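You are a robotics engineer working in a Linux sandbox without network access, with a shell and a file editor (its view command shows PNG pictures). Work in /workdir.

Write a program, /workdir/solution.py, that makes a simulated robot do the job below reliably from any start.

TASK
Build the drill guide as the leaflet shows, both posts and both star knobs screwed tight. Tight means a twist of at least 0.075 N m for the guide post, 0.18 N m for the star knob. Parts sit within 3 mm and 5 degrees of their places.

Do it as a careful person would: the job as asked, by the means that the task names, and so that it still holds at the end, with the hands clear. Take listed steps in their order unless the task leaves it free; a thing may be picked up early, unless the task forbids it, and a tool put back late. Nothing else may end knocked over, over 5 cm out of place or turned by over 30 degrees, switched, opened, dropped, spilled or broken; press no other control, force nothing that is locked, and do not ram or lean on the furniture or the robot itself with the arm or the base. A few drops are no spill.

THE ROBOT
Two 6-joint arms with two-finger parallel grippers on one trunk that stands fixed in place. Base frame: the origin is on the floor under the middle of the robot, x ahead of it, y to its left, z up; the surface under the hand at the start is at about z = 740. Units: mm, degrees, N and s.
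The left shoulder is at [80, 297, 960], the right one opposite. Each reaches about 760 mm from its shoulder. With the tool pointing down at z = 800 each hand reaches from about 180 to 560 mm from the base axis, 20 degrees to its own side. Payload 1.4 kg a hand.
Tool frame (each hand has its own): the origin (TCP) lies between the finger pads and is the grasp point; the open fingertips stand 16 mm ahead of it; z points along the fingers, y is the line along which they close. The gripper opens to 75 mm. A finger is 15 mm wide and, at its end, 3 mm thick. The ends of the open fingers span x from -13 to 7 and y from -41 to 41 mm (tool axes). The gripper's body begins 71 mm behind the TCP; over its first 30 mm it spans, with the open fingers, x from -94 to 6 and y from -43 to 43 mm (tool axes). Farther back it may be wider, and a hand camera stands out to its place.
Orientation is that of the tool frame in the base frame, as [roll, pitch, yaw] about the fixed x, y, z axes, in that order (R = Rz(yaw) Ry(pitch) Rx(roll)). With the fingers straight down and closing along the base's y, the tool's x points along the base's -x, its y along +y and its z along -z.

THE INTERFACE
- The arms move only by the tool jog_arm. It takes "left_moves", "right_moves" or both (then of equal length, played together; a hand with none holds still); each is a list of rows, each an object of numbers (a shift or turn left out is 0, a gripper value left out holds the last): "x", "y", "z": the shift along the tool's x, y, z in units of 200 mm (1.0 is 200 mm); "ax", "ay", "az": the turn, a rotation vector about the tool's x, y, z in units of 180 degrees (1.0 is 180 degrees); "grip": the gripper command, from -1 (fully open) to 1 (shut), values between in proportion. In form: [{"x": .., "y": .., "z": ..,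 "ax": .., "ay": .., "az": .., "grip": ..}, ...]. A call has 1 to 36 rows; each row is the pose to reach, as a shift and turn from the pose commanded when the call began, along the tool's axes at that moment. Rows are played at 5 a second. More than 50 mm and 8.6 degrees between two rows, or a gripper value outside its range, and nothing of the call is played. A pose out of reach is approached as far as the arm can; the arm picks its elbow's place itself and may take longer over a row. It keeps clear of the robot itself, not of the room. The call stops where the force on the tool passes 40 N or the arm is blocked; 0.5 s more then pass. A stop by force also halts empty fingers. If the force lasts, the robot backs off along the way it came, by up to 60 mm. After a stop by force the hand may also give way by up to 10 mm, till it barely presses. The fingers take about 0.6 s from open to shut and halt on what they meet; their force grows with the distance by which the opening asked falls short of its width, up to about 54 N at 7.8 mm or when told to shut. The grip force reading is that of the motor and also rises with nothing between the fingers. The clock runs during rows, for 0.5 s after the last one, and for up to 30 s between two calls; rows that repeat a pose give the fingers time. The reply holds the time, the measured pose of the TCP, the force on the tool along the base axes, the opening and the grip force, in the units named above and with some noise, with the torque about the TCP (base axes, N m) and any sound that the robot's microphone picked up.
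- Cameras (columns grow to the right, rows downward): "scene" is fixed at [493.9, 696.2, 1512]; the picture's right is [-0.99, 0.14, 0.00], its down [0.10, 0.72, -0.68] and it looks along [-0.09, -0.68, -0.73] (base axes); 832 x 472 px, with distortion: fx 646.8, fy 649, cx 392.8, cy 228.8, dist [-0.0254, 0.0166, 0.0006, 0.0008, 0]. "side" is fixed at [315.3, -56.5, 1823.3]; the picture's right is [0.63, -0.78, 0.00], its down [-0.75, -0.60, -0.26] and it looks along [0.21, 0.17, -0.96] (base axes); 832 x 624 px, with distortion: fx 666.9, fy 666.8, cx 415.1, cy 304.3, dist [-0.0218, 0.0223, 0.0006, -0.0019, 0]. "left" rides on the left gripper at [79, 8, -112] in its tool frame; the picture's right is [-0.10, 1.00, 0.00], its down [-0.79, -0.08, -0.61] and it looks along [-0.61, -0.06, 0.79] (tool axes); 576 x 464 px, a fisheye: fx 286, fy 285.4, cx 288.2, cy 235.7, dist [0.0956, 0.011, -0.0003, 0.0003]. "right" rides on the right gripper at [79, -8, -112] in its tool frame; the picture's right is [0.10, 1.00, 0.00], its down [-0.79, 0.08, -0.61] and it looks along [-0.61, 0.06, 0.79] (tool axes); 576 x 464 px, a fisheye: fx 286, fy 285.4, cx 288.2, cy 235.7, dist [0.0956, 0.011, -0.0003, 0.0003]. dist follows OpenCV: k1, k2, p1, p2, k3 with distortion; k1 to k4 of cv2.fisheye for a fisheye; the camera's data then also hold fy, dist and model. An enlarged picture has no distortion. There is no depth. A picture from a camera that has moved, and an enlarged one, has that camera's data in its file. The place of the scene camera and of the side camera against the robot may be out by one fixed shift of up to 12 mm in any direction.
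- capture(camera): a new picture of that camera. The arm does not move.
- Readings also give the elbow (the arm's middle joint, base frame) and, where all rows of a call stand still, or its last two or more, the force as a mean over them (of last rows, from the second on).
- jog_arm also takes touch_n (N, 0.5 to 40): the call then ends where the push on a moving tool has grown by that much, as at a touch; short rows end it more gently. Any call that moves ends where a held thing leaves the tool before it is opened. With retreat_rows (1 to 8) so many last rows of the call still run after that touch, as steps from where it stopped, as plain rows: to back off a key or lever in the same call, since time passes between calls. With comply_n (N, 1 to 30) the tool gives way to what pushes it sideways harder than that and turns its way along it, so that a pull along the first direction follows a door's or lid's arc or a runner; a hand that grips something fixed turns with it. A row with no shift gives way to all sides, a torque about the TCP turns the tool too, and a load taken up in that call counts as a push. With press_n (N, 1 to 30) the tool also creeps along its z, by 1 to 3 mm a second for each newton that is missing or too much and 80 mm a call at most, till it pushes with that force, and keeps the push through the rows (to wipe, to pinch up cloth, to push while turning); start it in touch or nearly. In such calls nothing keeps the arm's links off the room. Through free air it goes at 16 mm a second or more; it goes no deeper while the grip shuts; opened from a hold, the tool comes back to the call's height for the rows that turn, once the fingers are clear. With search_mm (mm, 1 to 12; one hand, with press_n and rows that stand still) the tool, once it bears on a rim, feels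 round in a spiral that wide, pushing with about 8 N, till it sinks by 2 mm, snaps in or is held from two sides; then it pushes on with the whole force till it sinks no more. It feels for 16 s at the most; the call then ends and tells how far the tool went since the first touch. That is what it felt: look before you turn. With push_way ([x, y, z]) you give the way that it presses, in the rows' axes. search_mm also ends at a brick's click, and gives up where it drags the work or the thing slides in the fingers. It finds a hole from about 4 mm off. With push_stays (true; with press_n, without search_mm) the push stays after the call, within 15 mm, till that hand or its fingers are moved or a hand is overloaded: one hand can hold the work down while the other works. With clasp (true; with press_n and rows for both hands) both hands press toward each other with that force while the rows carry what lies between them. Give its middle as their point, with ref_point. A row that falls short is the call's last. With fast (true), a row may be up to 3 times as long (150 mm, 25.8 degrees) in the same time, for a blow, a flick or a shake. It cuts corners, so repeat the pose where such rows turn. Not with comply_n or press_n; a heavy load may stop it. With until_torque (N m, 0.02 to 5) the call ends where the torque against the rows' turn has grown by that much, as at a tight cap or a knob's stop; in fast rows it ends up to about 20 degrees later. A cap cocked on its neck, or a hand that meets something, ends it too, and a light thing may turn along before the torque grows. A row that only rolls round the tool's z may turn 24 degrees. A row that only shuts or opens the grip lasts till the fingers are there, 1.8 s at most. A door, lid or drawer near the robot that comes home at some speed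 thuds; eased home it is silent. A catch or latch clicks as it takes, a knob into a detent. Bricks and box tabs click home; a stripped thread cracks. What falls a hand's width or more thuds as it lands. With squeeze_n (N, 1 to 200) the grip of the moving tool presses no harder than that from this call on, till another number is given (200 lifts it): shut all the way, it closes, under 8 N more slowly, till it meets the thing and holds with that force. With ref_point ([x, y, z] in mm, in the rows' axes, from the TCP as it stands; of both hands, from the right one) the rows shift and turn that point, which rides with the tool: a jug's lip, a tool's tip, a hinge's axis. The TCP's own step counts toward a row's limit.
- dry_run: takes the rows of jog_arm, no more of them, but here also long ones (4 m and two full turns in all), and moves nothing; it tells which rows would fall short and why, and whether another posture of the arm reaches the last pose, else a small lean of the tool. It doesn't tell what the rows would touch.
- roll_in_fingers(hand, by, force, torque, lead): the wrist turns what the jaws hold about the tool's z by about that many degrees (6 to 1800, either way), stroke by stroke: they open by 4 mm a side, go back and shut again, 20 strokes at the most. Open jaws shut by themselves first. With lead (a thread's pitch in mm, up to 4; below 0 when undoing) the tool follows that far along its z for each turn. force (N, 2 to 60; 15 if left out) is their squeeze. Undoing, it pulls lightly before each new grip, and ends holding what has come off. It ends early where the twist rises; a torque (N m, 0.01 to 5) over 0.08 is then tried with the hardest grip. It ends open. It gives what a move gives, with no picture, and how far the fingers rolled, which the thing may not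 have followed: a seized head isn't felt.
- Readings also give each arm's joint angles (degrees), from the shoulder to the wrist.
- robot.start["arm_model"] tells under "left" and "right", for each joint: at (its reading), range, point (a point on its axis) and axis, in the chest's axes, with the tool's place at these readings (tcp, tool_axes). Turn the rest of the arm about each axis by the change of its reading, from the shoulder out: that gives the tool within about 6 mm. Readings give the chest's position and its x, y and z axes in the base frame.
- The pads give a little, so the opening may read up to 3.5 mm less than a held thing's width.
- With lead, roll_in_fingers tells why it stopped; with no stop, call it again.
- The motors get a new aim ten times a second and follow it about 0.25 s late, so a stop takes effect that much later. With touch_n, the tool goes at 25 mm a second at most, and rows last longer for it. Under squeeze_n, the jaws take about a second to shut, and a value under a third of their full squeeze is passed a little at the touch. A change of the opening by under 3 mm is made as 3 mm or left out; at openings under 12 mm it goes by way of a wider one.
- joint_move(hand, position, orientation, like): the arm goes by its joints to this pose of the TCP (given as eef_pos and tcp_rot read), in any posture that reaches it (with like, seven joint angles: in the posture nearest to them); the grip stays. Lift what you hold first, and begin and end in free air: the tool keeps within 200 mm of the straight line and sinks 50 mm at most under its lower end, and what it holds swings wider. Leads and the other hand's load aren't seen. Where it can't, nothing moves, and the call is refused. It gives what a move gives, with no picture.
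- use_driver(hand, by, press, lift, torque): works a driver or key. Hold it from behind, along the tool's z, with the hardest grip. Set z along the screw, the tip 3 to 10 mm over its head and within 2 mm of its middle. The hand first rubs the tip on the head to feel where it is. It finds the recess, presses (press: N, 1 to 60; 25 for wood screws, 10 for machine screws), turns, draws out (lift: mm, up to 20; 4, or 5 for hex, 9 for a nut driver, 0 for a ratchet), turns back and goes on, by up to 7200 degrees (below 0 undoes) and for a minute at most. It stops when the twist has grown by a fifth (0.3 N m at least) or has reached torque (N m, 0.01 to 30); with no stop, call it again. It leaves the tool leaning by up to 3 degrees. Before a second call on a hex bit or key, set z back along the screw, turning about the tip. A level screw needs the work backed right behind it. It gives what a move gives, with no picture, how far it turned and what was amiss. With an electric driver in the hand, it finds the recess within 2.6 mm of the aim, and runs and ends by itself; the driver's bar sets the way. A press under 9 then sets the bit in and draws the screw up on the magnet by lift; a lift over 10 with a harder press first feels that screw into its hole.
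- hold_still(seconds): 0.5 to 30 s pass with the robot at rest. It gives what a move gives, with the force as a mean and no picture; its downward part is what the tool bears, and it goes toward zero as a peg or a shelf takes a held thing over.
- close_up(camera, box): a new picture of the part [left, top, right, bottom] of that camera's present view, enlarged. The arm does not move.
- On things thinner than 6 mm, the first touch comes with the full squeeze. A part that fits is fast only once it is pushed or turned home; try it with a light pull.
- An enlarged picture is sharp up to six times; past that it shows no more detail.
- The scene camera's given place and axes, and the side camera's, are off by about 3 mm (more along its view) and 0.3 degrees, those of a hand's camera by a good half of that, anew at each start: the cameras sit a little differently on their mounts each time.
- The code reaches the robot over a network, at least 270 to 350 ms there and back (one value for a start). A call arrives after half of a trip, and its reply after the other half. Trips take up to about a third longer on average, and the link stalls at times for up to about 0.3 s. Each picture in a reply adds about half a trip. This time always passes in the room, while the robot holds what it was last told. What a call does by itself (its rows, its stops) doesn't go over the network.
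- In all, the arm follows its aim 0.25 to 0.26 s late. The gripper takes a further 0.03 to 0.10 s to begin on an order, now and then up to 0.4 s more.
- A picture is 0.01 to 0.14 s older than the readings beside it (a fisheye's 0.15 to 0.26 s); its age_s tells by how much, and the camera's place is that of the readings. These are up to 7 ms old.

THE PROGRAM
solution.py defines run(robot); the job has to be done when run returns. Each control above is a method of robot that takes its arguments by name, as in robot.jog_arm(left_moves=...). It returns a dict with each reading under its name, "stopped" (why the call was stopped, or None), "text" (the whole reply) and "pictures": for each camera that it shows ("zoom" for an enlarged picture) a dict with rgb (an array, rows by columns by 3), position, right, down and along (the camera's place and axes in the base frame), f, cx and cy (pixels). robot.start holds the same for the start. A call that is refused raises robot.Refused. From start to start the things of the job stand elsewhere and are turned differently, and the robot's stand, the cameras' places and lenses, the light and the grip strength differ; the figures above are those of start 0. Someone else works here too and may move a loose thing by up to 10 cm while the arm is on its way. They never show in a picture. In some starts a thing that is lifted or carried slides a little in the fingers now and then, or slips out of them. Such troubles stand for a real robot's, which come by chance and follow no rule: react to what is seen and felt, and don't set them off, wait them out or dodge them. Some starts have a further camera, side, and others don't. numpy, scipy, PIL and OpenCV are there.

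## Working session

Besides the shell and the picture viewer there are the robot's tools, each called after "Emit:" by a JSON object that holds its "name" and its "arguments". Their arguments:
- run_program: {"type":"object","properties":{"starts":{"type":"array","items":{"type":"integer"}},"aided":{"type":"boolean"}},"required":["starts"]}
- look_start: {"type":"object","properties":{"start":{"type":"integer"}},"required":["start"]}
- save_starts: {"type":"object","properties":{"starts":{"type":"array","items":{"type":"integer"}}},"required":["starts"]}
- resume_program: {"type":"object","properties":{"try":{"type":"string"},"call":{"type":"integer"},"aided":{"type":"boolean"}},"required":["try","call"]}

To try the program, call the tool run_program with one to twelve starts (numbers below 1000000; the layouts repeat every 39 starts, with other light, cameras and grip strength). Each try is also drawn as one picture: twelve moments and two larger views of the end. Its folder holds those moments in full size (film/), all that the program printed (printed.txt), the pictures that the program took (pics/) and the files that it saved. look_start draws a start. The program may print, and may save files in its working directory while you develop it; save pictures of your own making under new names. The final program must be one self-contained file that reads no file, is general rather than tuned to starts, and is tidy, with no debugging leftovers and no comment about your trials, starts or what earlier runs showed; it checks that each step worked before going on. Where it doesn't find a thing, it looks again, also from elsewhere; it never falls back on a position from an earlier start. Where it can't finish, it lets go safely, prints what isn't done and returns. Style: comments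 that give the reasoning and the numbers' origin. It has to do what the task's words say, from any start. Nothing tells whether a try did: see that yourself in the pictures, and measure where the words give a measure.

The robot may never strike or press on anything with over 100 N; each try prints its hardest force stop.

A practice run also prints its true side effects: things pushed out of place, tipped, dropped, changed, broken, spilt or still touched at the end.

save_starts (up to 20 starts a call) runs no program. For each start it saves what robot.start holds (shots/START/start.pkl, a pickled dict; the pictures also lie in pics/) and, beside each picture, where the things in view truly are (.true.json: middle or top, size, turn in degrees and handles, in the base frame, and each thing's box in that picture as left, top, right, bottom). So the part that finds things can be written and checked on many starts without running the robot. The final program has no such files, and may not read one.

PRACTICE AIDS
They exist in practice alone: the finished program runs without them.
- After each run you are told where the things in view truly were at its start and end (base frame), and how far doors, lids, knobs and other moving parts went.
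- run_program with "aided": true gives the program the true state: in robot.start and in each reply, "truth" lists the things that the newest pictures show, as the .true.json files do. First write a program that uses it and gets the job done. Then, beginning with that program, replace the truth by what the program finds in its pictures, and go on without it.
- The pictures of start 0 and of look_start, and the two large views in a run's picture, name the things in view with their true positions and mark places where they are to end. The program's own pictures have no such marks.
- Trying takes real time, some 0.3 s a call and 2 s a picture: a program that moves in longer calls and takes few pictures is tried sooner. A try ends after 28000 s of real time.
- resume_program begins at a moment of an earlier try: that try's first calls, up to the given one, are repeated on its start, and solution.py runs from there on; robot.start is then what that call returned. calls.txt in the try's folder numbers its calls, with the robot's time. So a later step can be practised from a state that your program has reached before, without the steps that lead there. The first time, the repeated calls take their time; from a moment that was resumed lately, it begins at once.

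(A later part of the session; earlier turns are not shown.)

```bash
cd /workdir; cat src/e_hands.py
```

```text
# ---------------------------------------------------------------------------------------------
# Taking parts and putting them in place
# ---------------------------------------------------------------------------------------------

TILTS = (0, 10, 20, 28, 36, 44, 52, 60)
ALL_ROUND = range(0, 360, 10)
ACROSS = [a + b for a in (0, 180) for b in range(-50, 51, 10)]      # fingers clear of the two posts
PUSH = 45.0     # mm that a fallen part is pushed: enough for an open finger and some room beside it
CREEP = 3.3     # mm that a press of 6 N or more goes through free air in each row but the first


class Grip:
    """How a kind of part is held: its width between the pads, how high over its foot the fingers
    end, the squeeze, the hand's best tilt, and the ways that it may point in the part's frame.
    A part that has fallen over is held at one of the waists, which are heights over its foot."""

    def __init__(self, width, low, squeeze, waists, tilt=10, azimuths=ALL_ROUND, lobes=0, flat=0):
        self.width, self.low, self.squeeze, self.waists = width, low, squeeze, waists
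        self.tilt, self.azimuths = tilt, azimuths
        # Six-sided things: how much wider they are over their corners, and an azimuth that meets two
        # flats. Taken at another, they turn in the fingers.
        self.lobes, self.flat = lobes, flat
        self.opening = min(width + lobes + 14, 75)

    def holds(self, gap):
        """Whether fingers that stopped at this gap are on the part. The pads give by up to 3.5 mm."""
        return self.width - 4 < gap < self.width + self.lobes + 2

    def way(self, azimuth, tilt, height=None, short=0):
        """The tool's pose in the part's frame. The fingers may stop some mm short of the hold."""
        c, s = np.cos(tilt * DEG), np.sin(tilt * DEG)
        if height is None and self.low is None:     # a post: its top is to stay 13 mm from the gripper
            height = POST_LENGTH - 46 / c - TIP[2] * c
        elif height is None:    # the fingertip's lowest corner is 4 mm beyond TIP and 6 mm aside
            height = self.low + 4 * c + 6 * s
        return tool_pose(UP * height, azimuth, tilt) @ shift(z=-TIP[2] - short)

    def off_flat(self, azimuth):
        """How far the part will turn in fingers that close on it at this azimuth."""
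        return ((azimuth - self.flat + 30) % 60 - 30) * bool(self.lobes)

    def fallen_holds(self, shape, T):
        """The holds on a part that lies: from above, nearly level, and clear of the table."""
        tips = [(x, side * (self.opening / 2 + y), 16) for x in (-6, 6) for y in (0, 2.6) for side in (-1, 1)]
        for azimuth, tilt, height in itertools.product(self.azimuths, range(-180, 180, 6), self.waists):
            tool = T @ self.way(azimuth, tilt, height)
            if tool[2, 2] < -0.55 and abs(tool[2, 1]) < 0.52:
                short = max(int(np.ceil((apply(tool, tips)[:, 2].min() - TABLE - 1.2) / tool[2, 2])), 0)
                # The pads still have to reach beyond the part's axis.
                if (4 - short) * abs(np.sin(tilt * DEG)) + 6 * abs(np.cos(tilt * DEG)) > 2.5 and short < 7:
                    half = (self.width + self.lobes) / 2 + 1.5
                    fingers = [(SHAPES["finger" + sign], tool @ shift(0, y, -short))
                               for sign, y in (("+", half), ("-", -half))]
                    if clearance(fingers, [(shape, T)], 1) > 0.3:
                        yield azimuth, tilt, height, short

    def choices(self, part, putting):
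        """The cost, and the arguments for way(), of each hold on the part; cheapest first. The hand's
        tilt counts as it will be when the part is put in, or else as it is when it is taken."""
        T = part.pose
        upright = lean(T) < 12 or part.root.kind == "rack"
        holds = itertools.product(self.azimuths, TILTS, [None], [0]) if upright else self.fallen_holds(part.shape, T)
        costs = []
        for hold in holds:
            tool = T @ self.way(*hold)
            tilt = (hold[1] - self.tilt) / 12 if putting or upright else (180 - lean(tool)) / 25
            costs.append((tilt ** 2 + (self.off_flat(hold[0]) / 7) ** 2 + (tool[2, 1] / 0.2) ** 2, hold))
        return sorted(costs, key=lambda pair: pair[0])


# At a tilt of 10 degrees a push from below goes through the wrist's axes. At other tilts the soft
# wrist gives way, and the part is carried sideways. Seats and springs want more tilt: with it the
# hand can take them farther down their posts.
GRIPS = {
    "base": Grip(57.7, 10.2, 54, [], 8, ACROSS),    # by the rim round its pocket
    "insert": Grip(44, 13.5, 35, [12, 18]), "bush": Grip(18.8, 22.5, 40, [25]),
    "post": Grip(12, None, 45, [90]), "seat": Grip(26, 2.5, 25, [7], 30), "spring": Grip(19.4, 28, 18, [32], 20),
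    "carriage": Grip(10, 85.5, 54, [94], 15, lobes=1.5, flat=30),     # by its shank
    "yoke": Grip(71.7, 3, 40, [8], 10, ACROSS),
    "knob": Grip(25.5, 7, 35, [13], lobes=4),
}
# To move it about on the table, a fallen carriage is held by its chuck, and a post by either end too.
SHIFTING_GRIPS = dict(GRIPS, carriage=Grip(34, 28, 54, [28]), post=Grip(12, None, 54, [30, 85, 135]))


class Place:
    """Where a part belongs, in the frame of the base. Coming down, the part has to pass narrow gates:
    each is the height of a rim in the work, and the play that the part has there. They stand at
    each x in mouths, and meet the part at under above its foot. A threaded part stands short of
    home by thread until it is screwed."""

    def __init__(self, base, kind, x, z, gates, mouths=None, under=0.0, thread=0.0):
        self.base, self.kind, self.local = base, kind, shift(x, 0, z)
        self.under, self.thread = under, thread
        self.gates = [(level - z - under, play) for level, play in gates]
        self.entry = self.gates[0][0]
        self.mouths = [shift(m, 0, gates[0][0]) for m in mouths or [x]]
        self.turns = (0, 180) if mouths else ALL_ROUND
        self.falls = kind in ("seat", "spring")     # it is let go on its post, and slides home
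        # The height down to which the hand has to be able to follow the part, at least.
        self.followed = self.entry - 45 if self.falls else 35 * (kind == "carriage")
        self.part, self.tries, self.stuck, self.done = None, 0, 0, False

    @property
    def pose(self):
        return self.base.pose @ self.local

    def watched(self):
        """For each mouth, the corners of the space round it."""
        corners = list(itertools.product((-13, 13), (-13, 13), (-10, 22)))
        return [apply(self.base.pose @ mouth, corners) for mouth in self.mouths]

    def miss(self, part):
        """How far the part is from here: mm sideways, mm above, and degrees of lean."""
        T = inv(self.pose) @ part.pose
        return norm(T[:2, 3]), T[2, 3], lean(T)


class Hands(Finder):
    def __init__(self, robot):
        super().__init__(robot)
        self.attempts = []      # the tool's poses for the grasps tried so far in this step

    # Planning --------------------------------------------------------------------------------

    def ease(self, arm, poses, gap, close):
        """How well the arm can work at all these poses: 0 with 14 mm of room, a straight wrist and
        a bent elbow. With the elbow nearly straight, its play puts the hand 5 mm off, unseen."""
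        if any(apply(poses[0], SHAPES[name].skin)[:, 2].min() < TABLE + 2 for name in ("camera", "gripper")):
            return -np.inf
        postures = list(itertools.takewhile(lambda q: q is not None, map(arm.posture, poses)))
        if len(postures) < len(poses):
            return -np.inf
        room = min(self.room(arm, q, gap, 14, close, alone=True) for q in postures)
        if room < 2:
            return -np.inf
        q = postures[0]
        cramped = any(arm.posture(T, 8) is None for T in poses)
        stretched = max(4.5 - min(arm.bend(q) for q in postures) / (10 * DEG), 0)
        return 6 * np.log(room / 14) - 1.5 * abs(q[5]) - 2 * abs(q[4] - np.pi / 2) - 2 * cramped - stretched ** 2

    def ease_of_taking(self, arm, part, gap, T):
        """For the tool at the pose T. Within about 30 mm and 30 degrees of a try that failed, it may fail too."""
        close = [part, part.parent] + self.of_kind("rest") * (part.kind == "carriage")
        alike = sum(np.exp(-(separation(T, tried) / 30) ** 2) for tried in self.attempts)
        return self.ease(arm, [T, self.stand_off(part, T), shift(z=35) @ T], gap, close) - 5 * alike

    def touched(self, part, place):
        """What the fingers and the part come close to at the place: all of the work but the far post."""
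        return [part] + [t for t in self.family(place.base)
                         if t.kind != "post" or abs(t.local[0, 3] - place.local[0, 3]) < 70]

    def ease_of_putting(self, part, place, arm, way):
        """For the tool at that pose in the frame of the place."""
        poses = [shift(z=height) @ place.pose @ way for height in (place.entry + 22, place.followed)]
        return self.ease(arm, poses, GRIPS[part.kind].opening, self.touched(part, place))

    def takes(self, part, grip, putting):
        """The grip's choices on the part as it is now, and how well an arm can take it by each."""
        T = part.pose
        return grip.choices(part, putting), functools.cache(
            lambda arm, *hold: self.ease_of_taking(arm, part, grip.opening, T @ grip.way(*hold)))

    def plan(self, part, grip, takes, leaving, turns):
        """How best to take the part and leave it with one of these turns about its own axis: the score,
        the arm, the tool's pose in the part's frame, and the turn. Leaving rates an arm and a hold."""
        best, (choices, taking) = (-np.inf, None, None, None), takes
        for arm in sorted(self.arms, key=lambda a: norm(a.shoulder - part.middle)):
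            for cost, (azimuth, *others) in choices:
                if -cost - 1 < best[0] or cost > 50:
                    break
                score = taking(arm, azimuth, *others) - cost
                if score > best[0]:
                    aligned = azimuth - grip.off_flat(azimuth)
                    ease, turn = max((leaving(arm, (aligned + turn) % 360, *others), turn) for turn in turns)
                    if score + ease > best[0]:
                        best = score + ease, arm, grip.way(azimuth, *others), turn
                        hold = azimuth, *others  # DBG
            if best[0] > -8:
                break
        self.planned = best[1] and (part.kind, best[1].side, best[0], hold)  # DBG
        return best

    # Taking and setting down -----------------------------------------------------------------

    @staticmethod
    def way_out(part, T):
        """Tall things are come at and left along the fingers, as their tops are in the way above."""
        tall = part.kind in ("post", "spring") or (part.kind == "seat" and part.root.kind == "base")
        return -T[:3, 2] if tall else UP

    def stand_off(self, part, T):
        """Where the hand first looks at the part, before it goes to T. In a new posture it may be 12 mm
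        off, so the fingertips stay above the top of a post."""
        far = 80 if part.kind == "post" and T[2, 2] < -0.9 else 50
        return shift(*(far * self.way_out(part, T))) @ T

    def back_off(self, arm, part, distance=30):
        self.move(arm, shift(*(distance * self.way_out(part, arm.pose))) @ arm.pose, pace=0.3)

    def check_hold(self, arm):
        """Measures anew how the part lies in the fingers, where it may have slid. False if it can't be seen."""
        part = arm.held
        part.doubt(1.5)
        view = self.picture(arm, apply(part.pose, part.shape.skin), 20)

        def support(slide):
            with self.belief.trial():
                part.local = part.local @ shift(z=-slide)
                part.doubt(2 * bool(slide))
                return (part.support if self.fit(view, [part]) else 0) - 0.06 * bool(slide)

        # A post that has slid lengthwise still fits well where it was, so other heights are tried.
        if part.kind == "post" and lean(part.pose) < 45 and support(0) < 0.66:
            slide = max(range(-24, 41, 8), key=support)
            self.note("  SLID", slide)  # DBG
            part.local = part.local @ shift(z=-slide)
            part.doubt(2 * bool(slide))
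        return bool(self.fit(view, [part], doubts=(4, 12)))

    def release(self, arm):
        arm.held = None
        self.set_gap(arm, arm.grip.opening, rest=2)

    def close_in(self, arm, part, way, gap):
        """Brings the tool to that pose in the part's frame, and looks at the part on the way."""
        planned = part.pose @ way
        self.attempts.append(planned)
        self.park(self.other(arm))
        self.travel(arm, self.stand_off(part, planned), gap)
        # It, or something beside it, may have been moved while the hand was on its way.
        part.loosen(spread(1 if part.parent else 3, 0, 0, 2 * bool(part.shape.period)))
        seen = self.scan(arm, Fallen(part.kind, part.middle, 60) if part.lies else None)
        plain = part in seen and part.support > SURE    # enlarged, a spring's outline is ragged
        if not self.look(arm, [part], border=25, doubts=(6,)) and (part.missed or not plain):
            raise Lost(part)
        if separation(planned, part.pose @ way) > 30 or self.ease_of_taking(arm, part, gap, part.pose @ way) == -np.inf:
            raise Failed("things have moved round the %s" % part.kind)
        for height, within, pace in ((20, 1.2, 0.5), (0, 0.8, 0.3)):
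            self.settle(arm, shift(*(height * self.way_out(part, planned))) @ part.pose @ way, within, pace=pace)
            if not self.look(arm, [part], doubts=(2,)) and part.missed:
                self.back_off(arm, part, 50 - height)
                raise Lost(part)
        self.settle(arm, part.pose @ way, 1.5, pace=0.3)

    def grasp(self, arm, part, grip, way):
        """Takes the part with the tool at that pose in the part's frame, and lifts it clear."""
        self.close_in(arm, part, way, grip.opening)
        self.tell(part)  # DBG
        self.note("at grasp", difference(part.pose @ way, arm.pose) * [1, 1, 1, 57, 57, 57], arm.force, "err", arm.pose[:3, 3] - arm.read[:3, 3])  # DBG
        self.set_gap(arm, 0, squeeze_n=grip.squeeze)
        self.note("closed", arm.gap, self.reply[arm.side + "_gripper_force"], arm.force)  # DBG
        if not grip.holds(arm.gap):
            self.set_gap(arm, grip.opening)
            self.back_off(arm, part, 50)
            raise Lost(part, "did not come between the fingers")
        out, start = part.pose[:3, 2] if part.parent else UP, part.middle
        arm.held, arm.grip, arm.source, arm.holder = part, grip, part.pose, part.parent
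        part.hand_over(arm)
        self.belief.loosen(part, spread(0.8, 0.5, 0.7, 2 * bool(part.shape.period)))
        # A post stands 28 mm deep in the rack. It may slide in the fingers, so its rise is measured.
< truncated lines 264-351 >
...m for a finger at that side.
        Such a part is pushed to a freer place with shut fingers, if there is a way."""
        options = []
        for (rating, way, point), arm, turn, tilt in itertools.product(
                self.pushes(part), self.arms, (-80, -40, 0, 40, 80), (10, 30, 50)):
            # The fingers begin just behind the part, 3.5 mm or more over what it lies on.
            height = max(part.bottom + 3.5 + 6 * np.sin(tilt * DEG), point[2] - 3)
            T = tool_pose((*point[:2], height), heading(point - arm.shoulder) + turn, tilt) @ shift(z=-16)
            while clearance([(SHAPES["finger+"], T), (SHAPES["finger-"], T)], [(part.shape, part.pose)], 4) < 3:
                T = shift(*(-2 * way)) @ T
            ease = self.ease_of_taking(arm, part, 0, T)
            if ease > -np.inf:
                options.append((rating + ease + self.ease(arm, [shift(*(PUSH * way)) @ T], 0, [part]), arm, T, way))
        score, arm, T, way = max(options, key=lambda option: option[0], default=(-np.inf, None, None, None))
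        if score > -np.inf:
            self.note("nudge", part.kind, arm.side, score, way, T[:3, 3], lean(T))  # DBG
            self.close_in(arm, part, inv(part.pose) @ T, 0)
            self.jog(arm, [arm.as_read(shift(*(PUSH * way)) @ arm.pose)], pace=0.15, touch_n=15)
            self.move(arm, shift(*(50 * UP - 4 * way)) @ arm.pose, pace=0.3)
            raise self.lose(part, "had to be pushed to a freer place")

    # Putting ---------------------------------------------------------------------------------

    def guides(self, place):
        """The parts of the work that show best where the place is."""
        kinds = ("base", "post", "yoke") if place.mouths[0][2, 3] > POST_LENGTH else ("base", "insert")
        return [t for t in self.family(place.base) if t.kind in kinds]

    def put(self, arm, place):
        """Brings the held part over its place, lines it up by both hands' cameras, lowers it and lets go."""
        part, base, helper, guides = arm.held, place.base, self.other(arm), self.guides(place)
        # After a try that failed, the hand comes from a somewhat other side.
        ease, turn = max((self.ease_of_putting(part, place, arm, spun(turn) @ inv(part.local))
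                          + self.random.normal(0, min(place.tries, 1)), turn) for turn in place.turns)
        place.tries += 1
        if ease == -np.inf:
            self.put_back(arm)
            raise Failed("the %s lay too badly in the fingers" % part.kind)

        def target():
            """If the part keeps landing on the rim, the pictures err to one side; so the next tries are
            1 mm back, ahead, to the left and to the right, as the hand points."""
            way = -unit(arm.pose[:3, 0] * [1, 1, 0])
            ahead, left = ((0, 0), (0, 0), (-1, 0), (1, 0), (0, 1), (0, -1))[place.stuck % 6]
            return shift(*(ahead * way + left * cross(UP, way))) @ place.pose @ spun(turn)

        def goal(height):
            return shift(z=height) @ target() @ inv(part.local)

        def tell(tag):  # DBG
            T = inv(place.pose @ spun(turn)) @ part.pose  # DBG
            self.note("  " + tag, T[:3, 3], rotvec(T) / DEG, "F", arm.force, "gap", arm.gap)  # DBG

        def aside():
            """The worst sideways miss of the part at the mouths."""
            T = inv(target()) @ part.pose
            ends = np.array([(mouth[0, 3] - place.local[0, 3], 0, place.under) for mouth in place.mouths])
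            return norm((apply(T, ends) - ends)[:, :2]).max()

        def above():
            return place.miss(part)[1]

        def overview(looking):
            """Whether the work was seen."""
            found = [t for eye in looking for t in self.look(eye, guides + [part], border=20, doubts=(4, 12))]
            return any(t in guides for t in found)

        def line_up(gate, play):
            self.settle(arm, goal(gate + 9), 1.5, apply(part.local, place.under * UP), pace=0.3)
            if gate == place.entry:
                for eye, points in itertools.product(eyes, place.watched()):
                    self.look(eye, guides + [part], points, 20, (3,))
            tell("seen")  # DBG
            # A joint that reverses sticks for a while and bends the path. So every correction is
            # made on the way down, and the hand goes up again if the last one is not enough.
            for height in (6, 3.8, 2.4, 1.2, 9, 6, 3.8, 2.4, 1.2):
                self.move(arm, goal(gate + height), pace=0.3)
                self.note("    step", height, "%.2f %.2f" % (aside(), above() - gate))  # DBG
                if above() < gate + 3.5 and aside() < play / 2:
                    break
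            tell("hover")  # DBG

        self.travel(arm, goal(place.entry + 22))
        if not self.check_hold(arm):
            if place.tries > 2:
                self.put_back(arm)
            raise Failed("the %s can't be made out in the fingers" % part.kind)
        base.doubt(1)
        eyes, seen = [arm], overview([arm])
        postures = [arm.posture(goal(h), -10) for h in (place.entry, max(place.entry - 100, 0))]
        at_work = [solid for q in postures if q is not None for solid in arm.solids(q)]
        if self.watch_from_aside(helper, np.vstack(place.watched()), guides + [part], at_work):
            eyes.append(helper)
            seen |= overview([helper])
        if not seen:
            raise Lost(base)
        lowest = place.thread
        if place.followed:
            # The hand can follow only until the top of a post nears the gripper.
            lowest, close = place.gates[-1][0] - 6, self.touched(part, place)
            while (lowest > 0 and (q := arm.posture(goal(lowest - 2), 2)) is not None
                   and self.room(arm, q, None, 10, close) > 7):
                lowest -= 2
        deepest = lowest - 8 * (lowest <= place.thread)     # a part that is taken home is pressed there
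        gates = list(place.gates)
        for attempt in itertools.count():
            gate, play = gates[0]
            line_up(gate, play)
            self.lower(arm, goal(gates[1][0] + 14 if gates[1:] else deepest))
            tell("down")  # DBG
            if gates[1:] and above() < gate - 8:
                gates, place.stuck = gates[1:], 0
                continue
            if place.falls and not gates[1:]:
                # If it has caught on the post's shoulder, it tips in once it is free.
                self.note("  CAUGHT" if above() > gate - 4 else "  passed")  # DBG
                if above() > gate - 4:
                    self.move(arm, shift(z=2) @ arm.pose, pace=0.3)
                break
            base.doubt(1 + aside() / 2)
            part.doubt(1)
            seen = overview(eyes)
            tell("checked")  # DBG
            if (seen and not gates[1:] and above() < max(gate - 5, (gate + lowest) / 2)
                    and aside() < 4 and place.miss(part)[2] < 4):
                if above() > lowest + 3:
                    # It is in, and rubs: the hand goes to where the part now points, and pushes harder.
                    # What is still short of home after that slides there once it is let go.
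                    self.note("  RUBS", above())  # DBG
                    self.move(arm, goal(above()), pace=0.3)
                    self.lower(arm, goal(deepest), 10)
                    tell("pushed")  # DBG
                break
            self.note("  STUCK", above())  # DBG
            astray = aside() > 4
            place.stuck += 1
            if not seen or astray or attempt > 7:
                self.move(arm, shift(z=max(place.entry + 22 - above(), 0)) @ arm.pose, pace=0.3)
                raise Failed("the %s would not go in" % part.kind) if seen else Lost(base)
            self.move(arm, shift(z=max(gate + 12 - above(), 0)) @ arm.pose, pace=0.3)
            base.doubt(0.7)
            part.doubt(0.7)
        self.release(arm)
        part.put(base, place.local @ shift(z=place.thread) @ spun(turn), np.zeros(6))
        base.doubt(1)
        self.back_off(arm, part)
        self.confirm(place, part, eyes)

    def confirm(self, place, part, eyes):
        """Looks whether the part that was let go has settled in its place, or hangs at a gate."""
        poses = [part.local] + [shift(z=gate - place.thread) @ part.local for gate, _ in place.gates if gate > 15]
        sigma, guides = spread(0.7, 1.5, 1.5, 2 * bool(part.shape.period)), self.guides(place)
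        points = np.vstack([apply(place.base.pose @ T, part.shape.skin) for T in poses[:1] + poses[-1:]])

        def is_seen(eyes):
            views, supports = [self.picture(eye, points, 25) for eye in eyes], []
            for view in views:
                self.fit(view, guides, doubts=(4,))
            for T in poses:
                with self.belief.trial():
                    part.put(place.base, T, sigma)
                    supports.append(sum(part.support for view in views if self.fit(view, [part])))
            if any(supports):
                part.put(place.base, poses[np.argmax(supports)], sigma)
                for view in views:
                    self.fit(view, [part])
            self.note("released", supports, np.array(place.miss(part)), self.true(part))  # DBG
            return any(supports)

        def is_home():
            off, above, tilt = place.miss(part)
            return off < 3 and above < place.thread + 3 and tilt < 6

        seen = is_seen(eyes)
        if not (seen and is_home()):    # a view from above may deceive, so another is taken from the side
            line = part.middle - eyes[0].camera.pose[:3, 3]
            seen |= any(is_seen([arm]) for arm in self.from_aside(points, guides + [part], line))
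        if not seen:
            raise self.lose(part, "is not in its place")
        if not is_home():
            raise Failed("the %s has not settled in its place" % part.kind)
        place.part, part.fitted = part, True

    # Screwing --------------------------------------------------------------------------------

    def sweep(self, arm, place):
        """The best strokes round the part's axis: their score, tilt, first azimuth and length."""
        part, grip, best = place.part, GRIPS[place.kind], (0, 0, 0, 0)
        close = [part] + [t for t in self.family(place.base) if t.kind == "yoke"]
        for tilt in TILTS[:5]:
            poses = [shift(*place.pose[:3, 3]) @ grip.way(a, tilt) for a in ALL_ROUND]
            postures = [arm.posture(T) for T in poses]
            free = [q is not None and arm.posture(self.stand_off(part, T)) is not None and arm.bend(q) > 35 * DEG
                    and self.room(arm, q, grip.opening, 16, close, True, part) > 15 for T, q in zip(poses, postures)]
            for i in np.flatnonzero(free):
                n = 0
                while n < 16 and free[i - n - 1]:
                    n += 1
                roll = abs(postures[i - n // 2][5])
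                best = max(best, (10 * n - 2.5 * abs(tilt - 10) - 10 * roll, tilt, 10 * i, 10 * n))
        return best

    def screw(self, place, pitch, tight, squeeze):
        """Turns the part clockwise, stroke by stroke, until it is home and the fingers slip on it."""
        part, grip = place.part, GRIPS[place.kind]
        (_, tilt, first, span), arm = max(((self.sweep(arm, place), arm) for arm in self.arms), key=lambda s: s[0])
        self.note("sweep", arm.side, tilt, first, span)  # DBG
        if span < 30:
            raise Failed("no room to turn the %s" % part.kind)
        helper, guides = self.other(arm), [t for t in self.family(place.base) if t.kind in ("base", "yoke")]

        def way(turned):
            return shift(*place.pose[:2, 3], part.pose[2, 3]) @ grip.way(first - turned, tilt)

        def arc(start, end):
            return [arm.as_read(way(a)) for a in np.linspace(start, end, 2 + int(abs(end - start) / 7.9))[1:]]

        def stroke(length, **options):
            """Grips, turns, lets go and goes back. Returns how far it turned before a stop, or None."""
            place.base.doubt(1.2)
            self.belief.loosen(part, spread(0.05, 0.4, 0.1, 30 * bool(part.shape.period)))
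            if not self.look(arm, guides + [part], doubts=(5,)):
                self.back_off(arm, part)
                raise Lost(place.base)
            self.settle(arm, way(0), 1.2, TIP, pace=0.5)
            self.set_gap(arm, 0, squeeze_n=squeeze, rest=0)
            if not grip.holds(arm.gap):
                self.set_gap(arm, grip.opening)
                self.back_off(arm, part)
                raise Failed("the fingers did not close on the %s" % part.kind)
            before = arm.pose
            stopped = self.jog(arm, arc(0, length), rest=0, press_n=8, push_way=(-arm.read[2, :3]).tolist(), **options)
            turned = -difference(before, arm.pose)[5] / DEG
            self.note("stroke", squeeze, "%.0f" % turned, bool(stopped), self.reply[arm.side + "_wrist_torque"][2], "dz %.1f" % (arm.pose[2, 3] - before[2, 3]), "gap", arm.gap, "left %.2f" % place.miss(part)[1], self.true(part), self.true(place.base))  # DBG
            self.jog(arm, [arm.aim] + arc(turned, 0), grip.opening, rest=0)
            part.local = part.local @ shift(z=-np.clip(place.miss(part)[1], 0, pitch * turned / 360)) @ spun(-turned)
            return turned if stopped else None

        def is_home():
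            """The joints' friction may pass for a rising twist early in the thread, so the height is measured."""
            self.belief.loosen(part, spread(0, 1.5, 0, 0))
            for eye in eyes:
                self.look(eye, guides + [part], foot, 20, (4,))
            self.note("  home?", place.miss(part)[1], part.support)  # DBG
            return place.miss(part)[1] < 2

        self.park(helper)
        self.travel(arm, self.stand_off(part, way(0)), grip.opening)
        at_work = [solid for a in np.linspace(0, span, 7) for solid in arm.solids(arm.posture(way(a), -10))]
        foot = apply(place.pose, list(itertools.product((-16, 16), (-16, 16), (-5, 25))))
        eyes = [arm] + [helper] * self.watch_from_aside(helper, foot, guides + [part], at_work)
        stops = 0
        for _ in range(int(1.5 * place.thread / pitch * 360 / span) + 5):
            turned = stroke(span, until_torque=tight)
            stops = 0 if turned is None else stops + 1 if turned < 45 else 1
            if stops >= 2 and is_home():
                break
        else:
            if not is_home():
                self.back_off(arm, part)
                raise Failed("the %s does not go down its thread" % part.kind)
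        # The torque reading is too rough to trust alone. Fingers that slip at this squeeze give
        # about twice the twist that is asked, and the thread bears much more.
        for _ in range(2):
            stroke(min(span, 65 if grip.lobes else 40))
        self.back_off(arm, part)
        self.note("screwed", np.array(place.miss(part)), self.true(part))  # DBG
```

```bash
cd /workdir; sed -n 255,355p src/e_hands.py; cat src/f_job.py
```

```text
        if not grip.holds(arm.gap):
            self.set_gap(arm, grip.opening)
            self.back_off(arm, part, 50)
            raise Lost(part, "did not come between the fingers")
        out, start = part.pose[:3, 2] if part.parent else UP, part.middle
        arm.held, arm.grip, arm.source, arm.holder = part, grip, part.pose, part.parent
        part.hand_over(arm)
        self.belief.loosen(part, spread(0.8, 0.5, 0.7, 2 * bool(part.shape.period)))
        # A post stands 28 mm deep in the rack. It may slide in the fingers, so its rise is measured.
        for _ in range(3):
            if (rise := (part.middle - start) @ out) < 35:
                self.move(arm, shift(*((48 - rise) * out)) @ arm.pose, pace=0.3, rest=2)
                self.check_hold(arm)
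        self.note("lifted", arm.gap, arm.force, difference(inv(way), part.local) * [1, 1, 1, 57, 57, 57])  # DBG
        self.tell(part)  # DBG

    def lower(self, arm, goal, force=6):
        """Creeps down to the true pose goal, or until the hand pushes with that force."""
        for _ in range(5):
            before = arm.read
            path = arm.as_read(goal)[:3, 3] - before[:3, 3]
            depth = min(-path[2], 60)
            self.jog(arm, [arm.aim], rest=max(round(depth / CREEP), 1), press_n=force,
                     push_way=(unit(path) @ before[:3, :3]).tolist())
            self.note("  lower", depth, difference(before, arm.read) * [1, 1, 1, 57, 57, 57], arm.force)  # DBG
            gone = before[2, 3] - arm.read[2, 3]
            if gone < 15 or -path[2] - gone < 12:
                break

    def set_down(self, arm, T):
        """Leaves the held part in the pose T, on the table or on what it was taken from."""
        part = arm.held
        self.travel(arm, shift(z=32) @ T @ inv(part.local))
        self.check_hold(arm)
        self.settle(arm, shift(z=32) @ T @ inv(part.local), pace=0.3, tries=2)
        self.lower(arm, shift(z=-10) @ T @ inv(part.local))
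        self.release(arm)
        stable = LYING.get(part.kind, 0) * (lean(T) > 45)
        if 5 < abs(lean(T) - stable) < 40 and part.shape.period != 180:     # let go at a slant, it tips
            T = part.shape.resting(apply(T, part.shape.bounds[0]), heading(T[:, 2]) + 90, stable)
        part.put(None, T, np.zeros(6))
        part.loosen(spread(4, 0.1, 0.05, 3 * bool(part.shape.period)) if lean(T) < 25 else spread(6, 1, 1.5, 8))
        self.back_off(arm, part, 50)
        if not self.look(arm, [part], border=25, doubts=(8,)):
            raise Lost(part)
        self.tell(part)  # DBG

    def put_back(self, arm):
        """Puts the held part back where it came from, or else sets it down right below the hand."""
        part = arm.held
        try:
            self.set_down(arm, arm.source)
            part.hand_over(arm.holder)
        except Failed:
            if not arm.held:
                raise
            self.lower(arm, shift(z=TABLE - arm.pose[2, 3]) @ arm.pose)
            self.release(arm)
            part.hand_over(None)
            self.back_off(arm, part, 50)
            raise self.lose(part, "had to be set down anyhow") from None

    def carry(self, part, poses):
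        """Takes the part to the first of the poses on the table that a hand can bring it to, turned
        about its own axis in any way that leaves it the same. False if there is none."""
        grip, two_sided = SHIFTING_GRIPS[part.kind], part.shape.period == 180
        takes = self.takes(part, grip, False)
        for T in poses:
            @functools.cache
            def leaving(arm, *hold):
                tool = T @ grip.way(*hold)      # a round part can be turned so that the fingers open level
                level = two_sided or abs(tool[2, 1]) < 0.15
                return self.ease_of_taking(arm, part, grip.opening, tool) if level else -np.inf

            _, arm, way, turn = self.plan(part, grip, takes, leaving, (0, 180) if two_sided else ALL_ROUND)
            if arm:
                self.note("relay", *self.planned, "to", T[:3, 3], "%.0f" % lean(T))  # DBG
                self.grasp(arm, part, grip, way)
                self.set_down(arm, T @ spun(turn))
                return True
        return False

    def pushes(self, part):
        """The ways that a part is free to go, each with a rating and a point to push at: its middle, or near
        either end of a post. It is to get room round it, and to come nearer to where a hand works best."""
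        others = np.vstack([apply(t.pose, t.shape.skin) for t in self.things if t is not part])
        others = others[others[:, 2] > part.bottom + 3]     # not what it lies on
        points = [part.middle + run * part.pose[:3, 2] for run in ((-65, 0, 65) if part.kind == "post" else (0,))]
        least = self.free_room(part, shift(z=2) @ part.pose, 1) - 0.5
        for way, point in itertools.product([spun(azimuth)[:3, 0] for azimuth in range(0, 360, 15)], points):
            if all(self.free_room(part, shift(*(far * way + 2 * UP)) @ part.pose, 2) > least for far in (8, 20, PUSH)):
                x, y, _ = end = point + PUSH * way
                gain = np.hypot(point[0] - 400, abs(point[1]) - 250) - np.hypot(x - 400, abs(y) - 250)
                yield min(norm((others - end)[:, :2]).min(), 70) / 3 + gain / 8, way, point

    def nudge(self, part):
        """Round parts roll until they meet something, and then leave no room for a finger at that side.
        Such a part is pushed to a freer place with shut fingers, if there is a way."""
        options = []
        for (rating, way, point), arm, turn, tilt in itertools.product(
                self.pushes(part), self.arms, (-80, -40, 0, 40, 80), (10, 30, 50)):


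# ---------------------------------------------------------------------------------------------
# The job
# ---------------------------------------------------------------------------------------------

POST_TOP = BOSS_TOP - POST_FOOT + POST_LENGTH
SHOULDER = BOSS_TOP - POST_FOOT + POST_SHOULDER
# The pitch in mm, the rise of the twist that ends a stroke in N m, and the squeeze in N. The task
# asks for 0.075 and 0.18 N m.
THREADS = {"post": (1.5, 0.1, 40), "knob": (1.0, 0.2, 24)}
# Here both hands reach the tops of both posts with the fingers nearly upright.
WORK_SPOT = np.array([360.0, 0.0])


class Job(Hands):
    def __init__(self, robot):
        super().__init__(robot)
        self.steps = []

    @staticmethod
    def leaflet(base):
        """The leaflet's steps, in their order. The play at a gate includes the chamfers."""
        both = (-POST_X, POST_X)
        return ([Place(base, "insert", 0, POCKET_FLOOR, [(16, 1.9)]), Place(base, "bush", 0, 9, [(29, 2.0)])]
                + [Place(base, "post", x, BOSS_TOP - POST_FOOT, [(BOSS_TOP, 1.7)], thread=4.8) for x in both]
                + [Place(base, "seat", x, BOSS_TOP, [(POST_TOP, 4), (SHOULDER, 1.2)]) for x in both]
                + [Place(base, "spring", x, BOSS_TOP + 14, [(POST_TOP, 4), (SHOULDER, 2)]) for x in both]
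                + [Place(base, "carriage", 0, 47, [(POST_TOP, 3.5), (SHOULDER, 1.5)], both, under=48),
                   Place(base, "yoke", 0, SHOULDER + 0.7, [(POST_TOP, 0.9)], both)]
                + [Place(base, "knob", x, SHOULDER + 16.7, [(POST_TOP, 1.0)], thread=6.3) for x in both])

    def persist(self, action, *arguments, tries=12):
        """Does a step, and begins it anew after a trouble; what was lost is sought first."""
        lost = None
        for left in reversed(range(tries)):
            try:
                if lost:
                    self.search(lost.kind, lost.near)
                return action(*arguments)
            except Failed as trouble:
                self.note("FAILED", trouble)  # DBG
                if not left:
                    raise
                print("Trying again:", trouble)
                lost = trouble if isinstance(trouble, Lost) else None

    def free_room(self, part, T, enough):
        """How far the part, in the pose T, would be from all other things."""
        return clearance([(part.shape, T)], [(t.shape, t.pose) for t in self.things if t is not part], enough)

    def draw_base_near(self):
        """Sets the bare base square before the robot, where there is room round it."""
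        if not self.of_kind("base"):
            self.search("base", WORK_SPOT)
        base = self.of_kind("base")[0]

        def cost(T):
            askew = np.arcsin(abs(T[0, 0])) / DEG
            return norm(T[:2, 3] - WORK_SPOT) + askew + 3 * (35 - self.free_room(base, T, 35))

        poses = [base.shape.resting(WORK_SPOT + (x, y), turn, 0) for x in range(-40, 61, 20)
                 for y in range(-60, 61, 20) for turn in (75, 90, 105)]
        T = min((T for T in poses if self.free_room(base, T, 35) > 15), key=cost, default=base.pose)
        self.note("spot", T[:2, 3], heading(T[:, 0]), cost(T), cost(base.pose))  # DBG
        for arm in self.arms:
            if arm.held:
                return self.set_down(arm, T @ spun(180 * (base.pose[:3, 0] @ T[:3, 0] < 0)))
        if cost(T) < cost(base.pose) - 25:
            self.carry(base, [T])

    def rearrange(self, part, plan):
        """Lays a part that can't be built in as it lies somewhere handier: upright if a hand can do
        that, and else where the plan for it is best. The table leaves the hand about 85 degrees to
        swing through, so a part that is upside down is laid on its side first."""
        standing = {"post": (), "carriage": (), "spring": (0,), "bush": (0,)}.get(part.kind, (0, 10, 18))
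        spots = []
        for arm in sorted(self.arms, key=lambda a: norm(a.shoulder - part.middle)):
            side = np.sign(arm.shoulder[1])
            points = [np.array([x, side * y]) for x in range(280, 521, 40) for y in range(160, 481, 40)]
            spot = max(points, key=lambda p: self.free_room(part, part.shape.resting(p, 0, 0), 150)
                       - norm(p - [420, side * 300]) / 4)
            spots.append((spot, heading(arm.shoulder[:2] - spot) + 90))

        def poses(tilt):
            found = [part.shape.resting(spot, azimuth + turn, tilt)
                     for spot, azimuth in spots for turn in range(0, 360, 45 if tilt else 360)]
            return [T for T in found if self.free_room(part, T, 12) > 10]

        def prospect(T):
            with self.belief.trial():
                part.put(None, T, np.zeros(6))
                return plan(part)[0]

        if lean(part.pose) > 135:
            return self.carry(part, (T for tilt in (90, 100, 108) for T in poses(tilt)))
        if self.carry(part, (T for tilt in standing for T in poses(tilt))):
            return True
        return lean(part.pose) > 45 and self.carry(part, sorted(poses(LYING[part.kind]), key=prospect, reverse=True))

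    def fetch(self, place):
        """Returns the arm that holds a part for the place, picking one up if need be."""
        for arm in self.arms:
            if arm.held:
                return arm
        grip = GRIPS[place.kind]

        @functools.cache
        def leaving(part, arm, *hold):
            return self.ease_of_putting(part, place, arm, grip.way(*hold))

        def plan(part):
            return self.plan(part, grip, self.takes(part, grip, True), functools.partial(leaving, part), place.turns)

        for relaid in range(4):
            if not self.loose(place.kind):
                self.search(place.kind, place.pose[:3, 3])
            parts = self.loose(place.kind)
            # One that hangs in the work, or has fallen and may lie across it, has to be dealt with first.
            parts = [part for part in parts if part.root is place.base or lean(part.pose) > 12] or parts
            (score, arm, way, _), part = max(((plan(part), part) for part in parts), key=lambda pair: pair[0][0])
            arm and plan(part) and self.note("plan", *self.planned)  # DBG
            # A part is laid elsewhere once if the hold on it would be poor, and again if there is none. The
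            # bush and the knobs fit too closely for a hand that slants as much as it must to take them lying.
            poor = -12 if part.lies and part.kind in ("bush", "knob") and relaid < 2 else -np.inf if relaid else -30
            if score > poor or relaid == 3 or not self.rearrange(part, plan):
                break
        if arm is None:
            if part.lies or not part.parent and part.kind != "carriage":
                self.nudge(part)
            raise Lost(part, "can't be brought to its place from where it seems to be")
        self.grasp(arm, part, grip, way)
        return arm

    def build_in(self, place):
        if place.part is None:
            arm = self.fetch(place)
            try:
                self.put(arm, place)
            except Slipped as slip:
                if norm((slip.near - place.pose[:3, 3])[:2]) > 30:
                    raise
                # It fell right over its place, and may have gone in.
                part = Thing(self.belief, place.kind, place.base, place.local @ shift(z=place.thread), np.zeros(6))
                self.things = self.things + [part]
                self.release(arm)
                self.back_off(arm, part)
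                place.base.doubt(3)
                self.confirm(place, part, [arm])
        if place.thread:
            self.screw(place, *THREADS[place.kind])
        place.done, self.attempts = True, []

    def build(self):
        self.persist(self.survey, tries=2)
        self.persist(self.draw_base_near, tries=5)
        self.steps = self.leaflet(self.of_kind("base")[0])
        for place in self.steps:
            self.note("=====", place.kind)  # DBG
            self.persist(self.build_in, place)

    def clear_away(self):
        """Puts back what a hand still holds, and takes both hands away."""
        for arm in self.arms:
            with contextlib.suppress(Failed):
                if arm.held:
                    self.put_back(arm)
            with contextlib.suppress(Failed):
                self.park(arm)


def run(robot):
    job = Job(robot)
    try:
        job.build()
    except Exception as trouble:    # whatever went wrong, the hands are to let go safely
        print("Stopped:", trouble)
    job.clear_away()
    undone = [place.kind for place in job.steps if not place.done] if job.steps else ["the whole guide"]
    print("Not done: " + ", ".join(undone) if undone else "The drill guide is built.")
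```

```bash
cd /workdir; cat dev/flip.py; cat dev/lab.py; grep -n "end_for_end" src/*.py; grep -n "def find_ends" -A45 src/d_finding.py
```

```text
from lab import *
import re,os
cases=[]
for log in sorted(glob.glob('/workdir/runs/0[34]*/log.txt')):
    run=log.split('/')[3]; hold=None
    if not os.path.isdir(f'/workdir/runs/{run}/ov') or int(run[:3])<33: continue
    L=open(log).read().split('\n')
    for i,l in enumerate(L):
        m=re.search(r'(plan|relay) (\w+) (left|right) \S+ \((\d+), (-?\d+), (\w+), (\d+)\)',l)
        if m: hold=(m[3],int(m[4]),int(m[5]),int(m[6]),int(m[7])) if m[2]=='post' and m[6]!='None' else None
        if ' lifted ' in l and hold:
            cases.append((run,'%04d'%int(l.split()[0]),hold,re.sub(' +',' ',L[i+1])[-95:])); hold=None
print(len(cases)); out=[]
for run,ov,hold,txt in cases:
    try: f=find(run,ov)
    except Exception as e: print('no pic',run,ov); continue
    out.append((run,ov,hold,txt,f))
pickle.dump(out,open('flip.pkl','wb'))
for o in out: print(o[0],o[1],o[2],os.path.basename(o[4]))
"""Fits things to one recorded picture, offline."""
from errdata import *
import sys; sys.path.insert(0,'/tmp')
def find(run,ov):
    o=cv2.imread(sorted(glob.glob(f'/workdir/runs/{run}/ov/{ov}*'))[-1]); best=None; s=lambda i:cv2.resize(i,(40,40),interpolation=cv2.INTER_AREA)
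    c=int(ov[:4]); fs=[f for f in sorted(glob.glob(f'/workdir/runs/{run}/pics/*.png')) if c-3<=int(os.path.basename(f).split('_')[0])<=c*1.35+10]
    for f in fs:
        i=cv2.imread(f)
        if i.shape==o.shape:
            d=np.abs(s((i/255.)**0.7*255)-s(o)).mean()
            if best is None or d<best[0]: best=d,f
    return best[1]
def scene(run,f,side,gap=75,loose=1):
    n=int(run.split('start')[1])%39; start=pickle.load(open(f'/workdir/shots/{n}/start.pkl','rb')); pic=json.load(open(f[:-3]+'json'))
    c=Cell.__new__(Cell); c.belief=Belief(); c.note=c.draw=lambda *a:None; c.fixtures=[]; c.things=[]
    a=FreeArm(c.belief,side,start); c.arms=[a,a]; a.solids=lambda s=a.solids:s()[:3]; a.read=camera_pose(pic)@inv(a.mount); a.gap=gap
    c.belief.reset(a,a.ERRORS*loose)
    pic['rgb']=np.array(Image.open(f).convert('RGB')); v=View(pic,a); a.table_tint=np.median(v.tint,(0,1))
    return c,a,v
from dbg import *
def snap(path):
    d,pic,side,idx,a,k=pickle.load(open('/workdir/runs/'+path,'rb'))
    c=Job.__new__(Job); c.__dict__.update(d); c.note=c.draw=c.tell=lambda *a:None
    arm=c.arms[side=='right']; v=View(pic,arm); c.picture=lambda *a,**k:v
    return c,arm,v,[c.things[i] for i in idx],a,k
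def show(c,v,things,name,k=1):
    overlay(v,things,lambda t:c.blockers(v.arm,t),'/workdir/pics/'+name+'.png',k=k)
src/b_vision.py:279:    def end_for_end(self):
src/d_finding.py:279:            poses = [group[0].pose, group[0].end_for_end]
src/d_finding.py:424:        return shift(*(run * axis)) @ (post.pose if scale > 0 else post.end_for_end)
399:    def find_ends(self, view, post):
400-        """The outline tells little of a post's place along its axis. But along it the picture changes just at
401-        the ends and at the two shoulders, and it is grey on the threads but mostly not beyond them."""
402-        runs, axis = np.arange(-200, 200, 0.5), post.pose[:3, 2]
403-        across = unit(cross(axis, view.arm.camera.pose[:3, 3] - post.middle))
404-        points = post.middle + runs[:, None] * axis + np.linspace(-2, 2, 5)[:, None, None] * across
405-        pixels = np.float32(view.pixels_of(points.reshape(-1, 3))).reshape(5, -1, 2)
406-        log, tint = (cv2.remap(image, pixels, None, cv2.INTER_LINEAR, borderMode=cv2.BORDER_REPLICATE)
407-                     for image in (view.log, view.tint))
408-        change = norm(gaussian_filter1d(log, 3, axis=1, order=1)).mean(0)
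409-        change /= change + 0.015
410-        grey = np.exp(-(norm(tint - np.median(tint[:, np.abs(runs) < 40], (0, 1))) / 0.13) ** 2).mean(0)
411-        marks = np.array([0, POST_FOOT, POST_SHOULDER, POST_LENGTH])
412-        ends = np.r_[3:12:2, POST_LENGTH - np.r_[3:12:2]]
413-
414-        def rating(run, scale):
415-            def mean(profile, heights):
416-                return np.interp(run + scale * (heights - POST_LENGTH / 2), runs, profile).mean()
417-            return (mean(change, marks) - mean(change, np.linspace(20, 148, 50))
418-                    + (mean(grey, ends) - mean(grey, ends + 14 * np.sign(ends - 90))) / 2)
419-
420-        rated = [(rating(run, scale), run, scale)
421-                 for run in range(-70, 71) for size in np.linspace(0.8, 1.24, 34) for scale in (-size, size)]
422-        _, run, scale = max(rated)
423-        self.note("  ends", np.array(max(rated)), np.array(max(r for r in rated if r[2] * scale < 0)))  # DBG
424-        return shift(*(run * axis)) @ (post.pose if scale > 0 else post.end_for_end)
425-
426-    def look_across(self, post):
427-        """From above, a fallen post tells only the plane that it shares with the eye: it may lean on something,
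428-        by up to 20 degrees, and its ends are hard to tell. A look from its side shows both."""
429-        ray, line = unit(post.eye - post.middle), post.pose[:3, 2]
430-        sigma = np.c_[np.r_[15 * ray, 0, 0, 0], np.r_[0, 0, 0, 10.5 * DEG * unit(cross(line, ray))],
431-                      np.r_[6 * line, 0, 0, 0], np.diag(spread(1.5, 1, 0.5, 0.5))]
432-        poses = [shift(*(8 * ray + run * line)) @ post.pose for run in (-40, -20, 0, 20, 40)]
433-        points = post.middle + 10 * UP + np.linspace(-120, 120, 25)[:, None] * line
434-        for arm in self.from_aside(points, [post], line):
435-            view = self.picture(arm, points, 35)
436-            self.fit(view, [t for t in self.things if t.kind in FLOORS])
437-            if self.choose(view, post, self.on_table(post, poses, sigma)):
438-                post.put(None, self.find_ends(view, post), spread(1.5, 1.5, 1, 1))
439-                self.fit(view, [post], 0.3)
440-                post.loosen(spread(2, 3, 1.5, 1))
441-                self.let_rest(post)
442-                self.tell(post)  # DBG
443-                return
444-
```

```bash
cd /workdir; grep -n "def fit" -A62 src/d_finding.py | head -150; grep -n "def fit" src/*.py; sed -n 270,290p src/b_vision.py
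```

```text
src/c_motion.py:284:    def fit(self, view, things, least=0.4, doubts=()):
    @property
    def bottom(self):
        return apply(self.pose, self.shape.skin)[:, 2].min()

    @property
    def lies(self):
        return self.parent is None and abs(lean(self.pose) - 90) < 45

    @property
    def end_for_end(self):
        heights = self.shape.coloured[:, 2]
        return self.pose @ shift(z=heights.min() + heights.max()) @ pose(rot([np.pi, 0, 0]))

    @property
    def root(self):
        """The thing itself, or what it stands in."""
        return self.parent.root if isinstance(self.parent, Thing) else self

    def loosen(self, sigma):
        """Adds errors that are meant in the room's axes, about the thing's middle."""
        self.belief.loosen(self, adjoint(inv(self.pose) @ shift(*self.middle)) * sigma)
```

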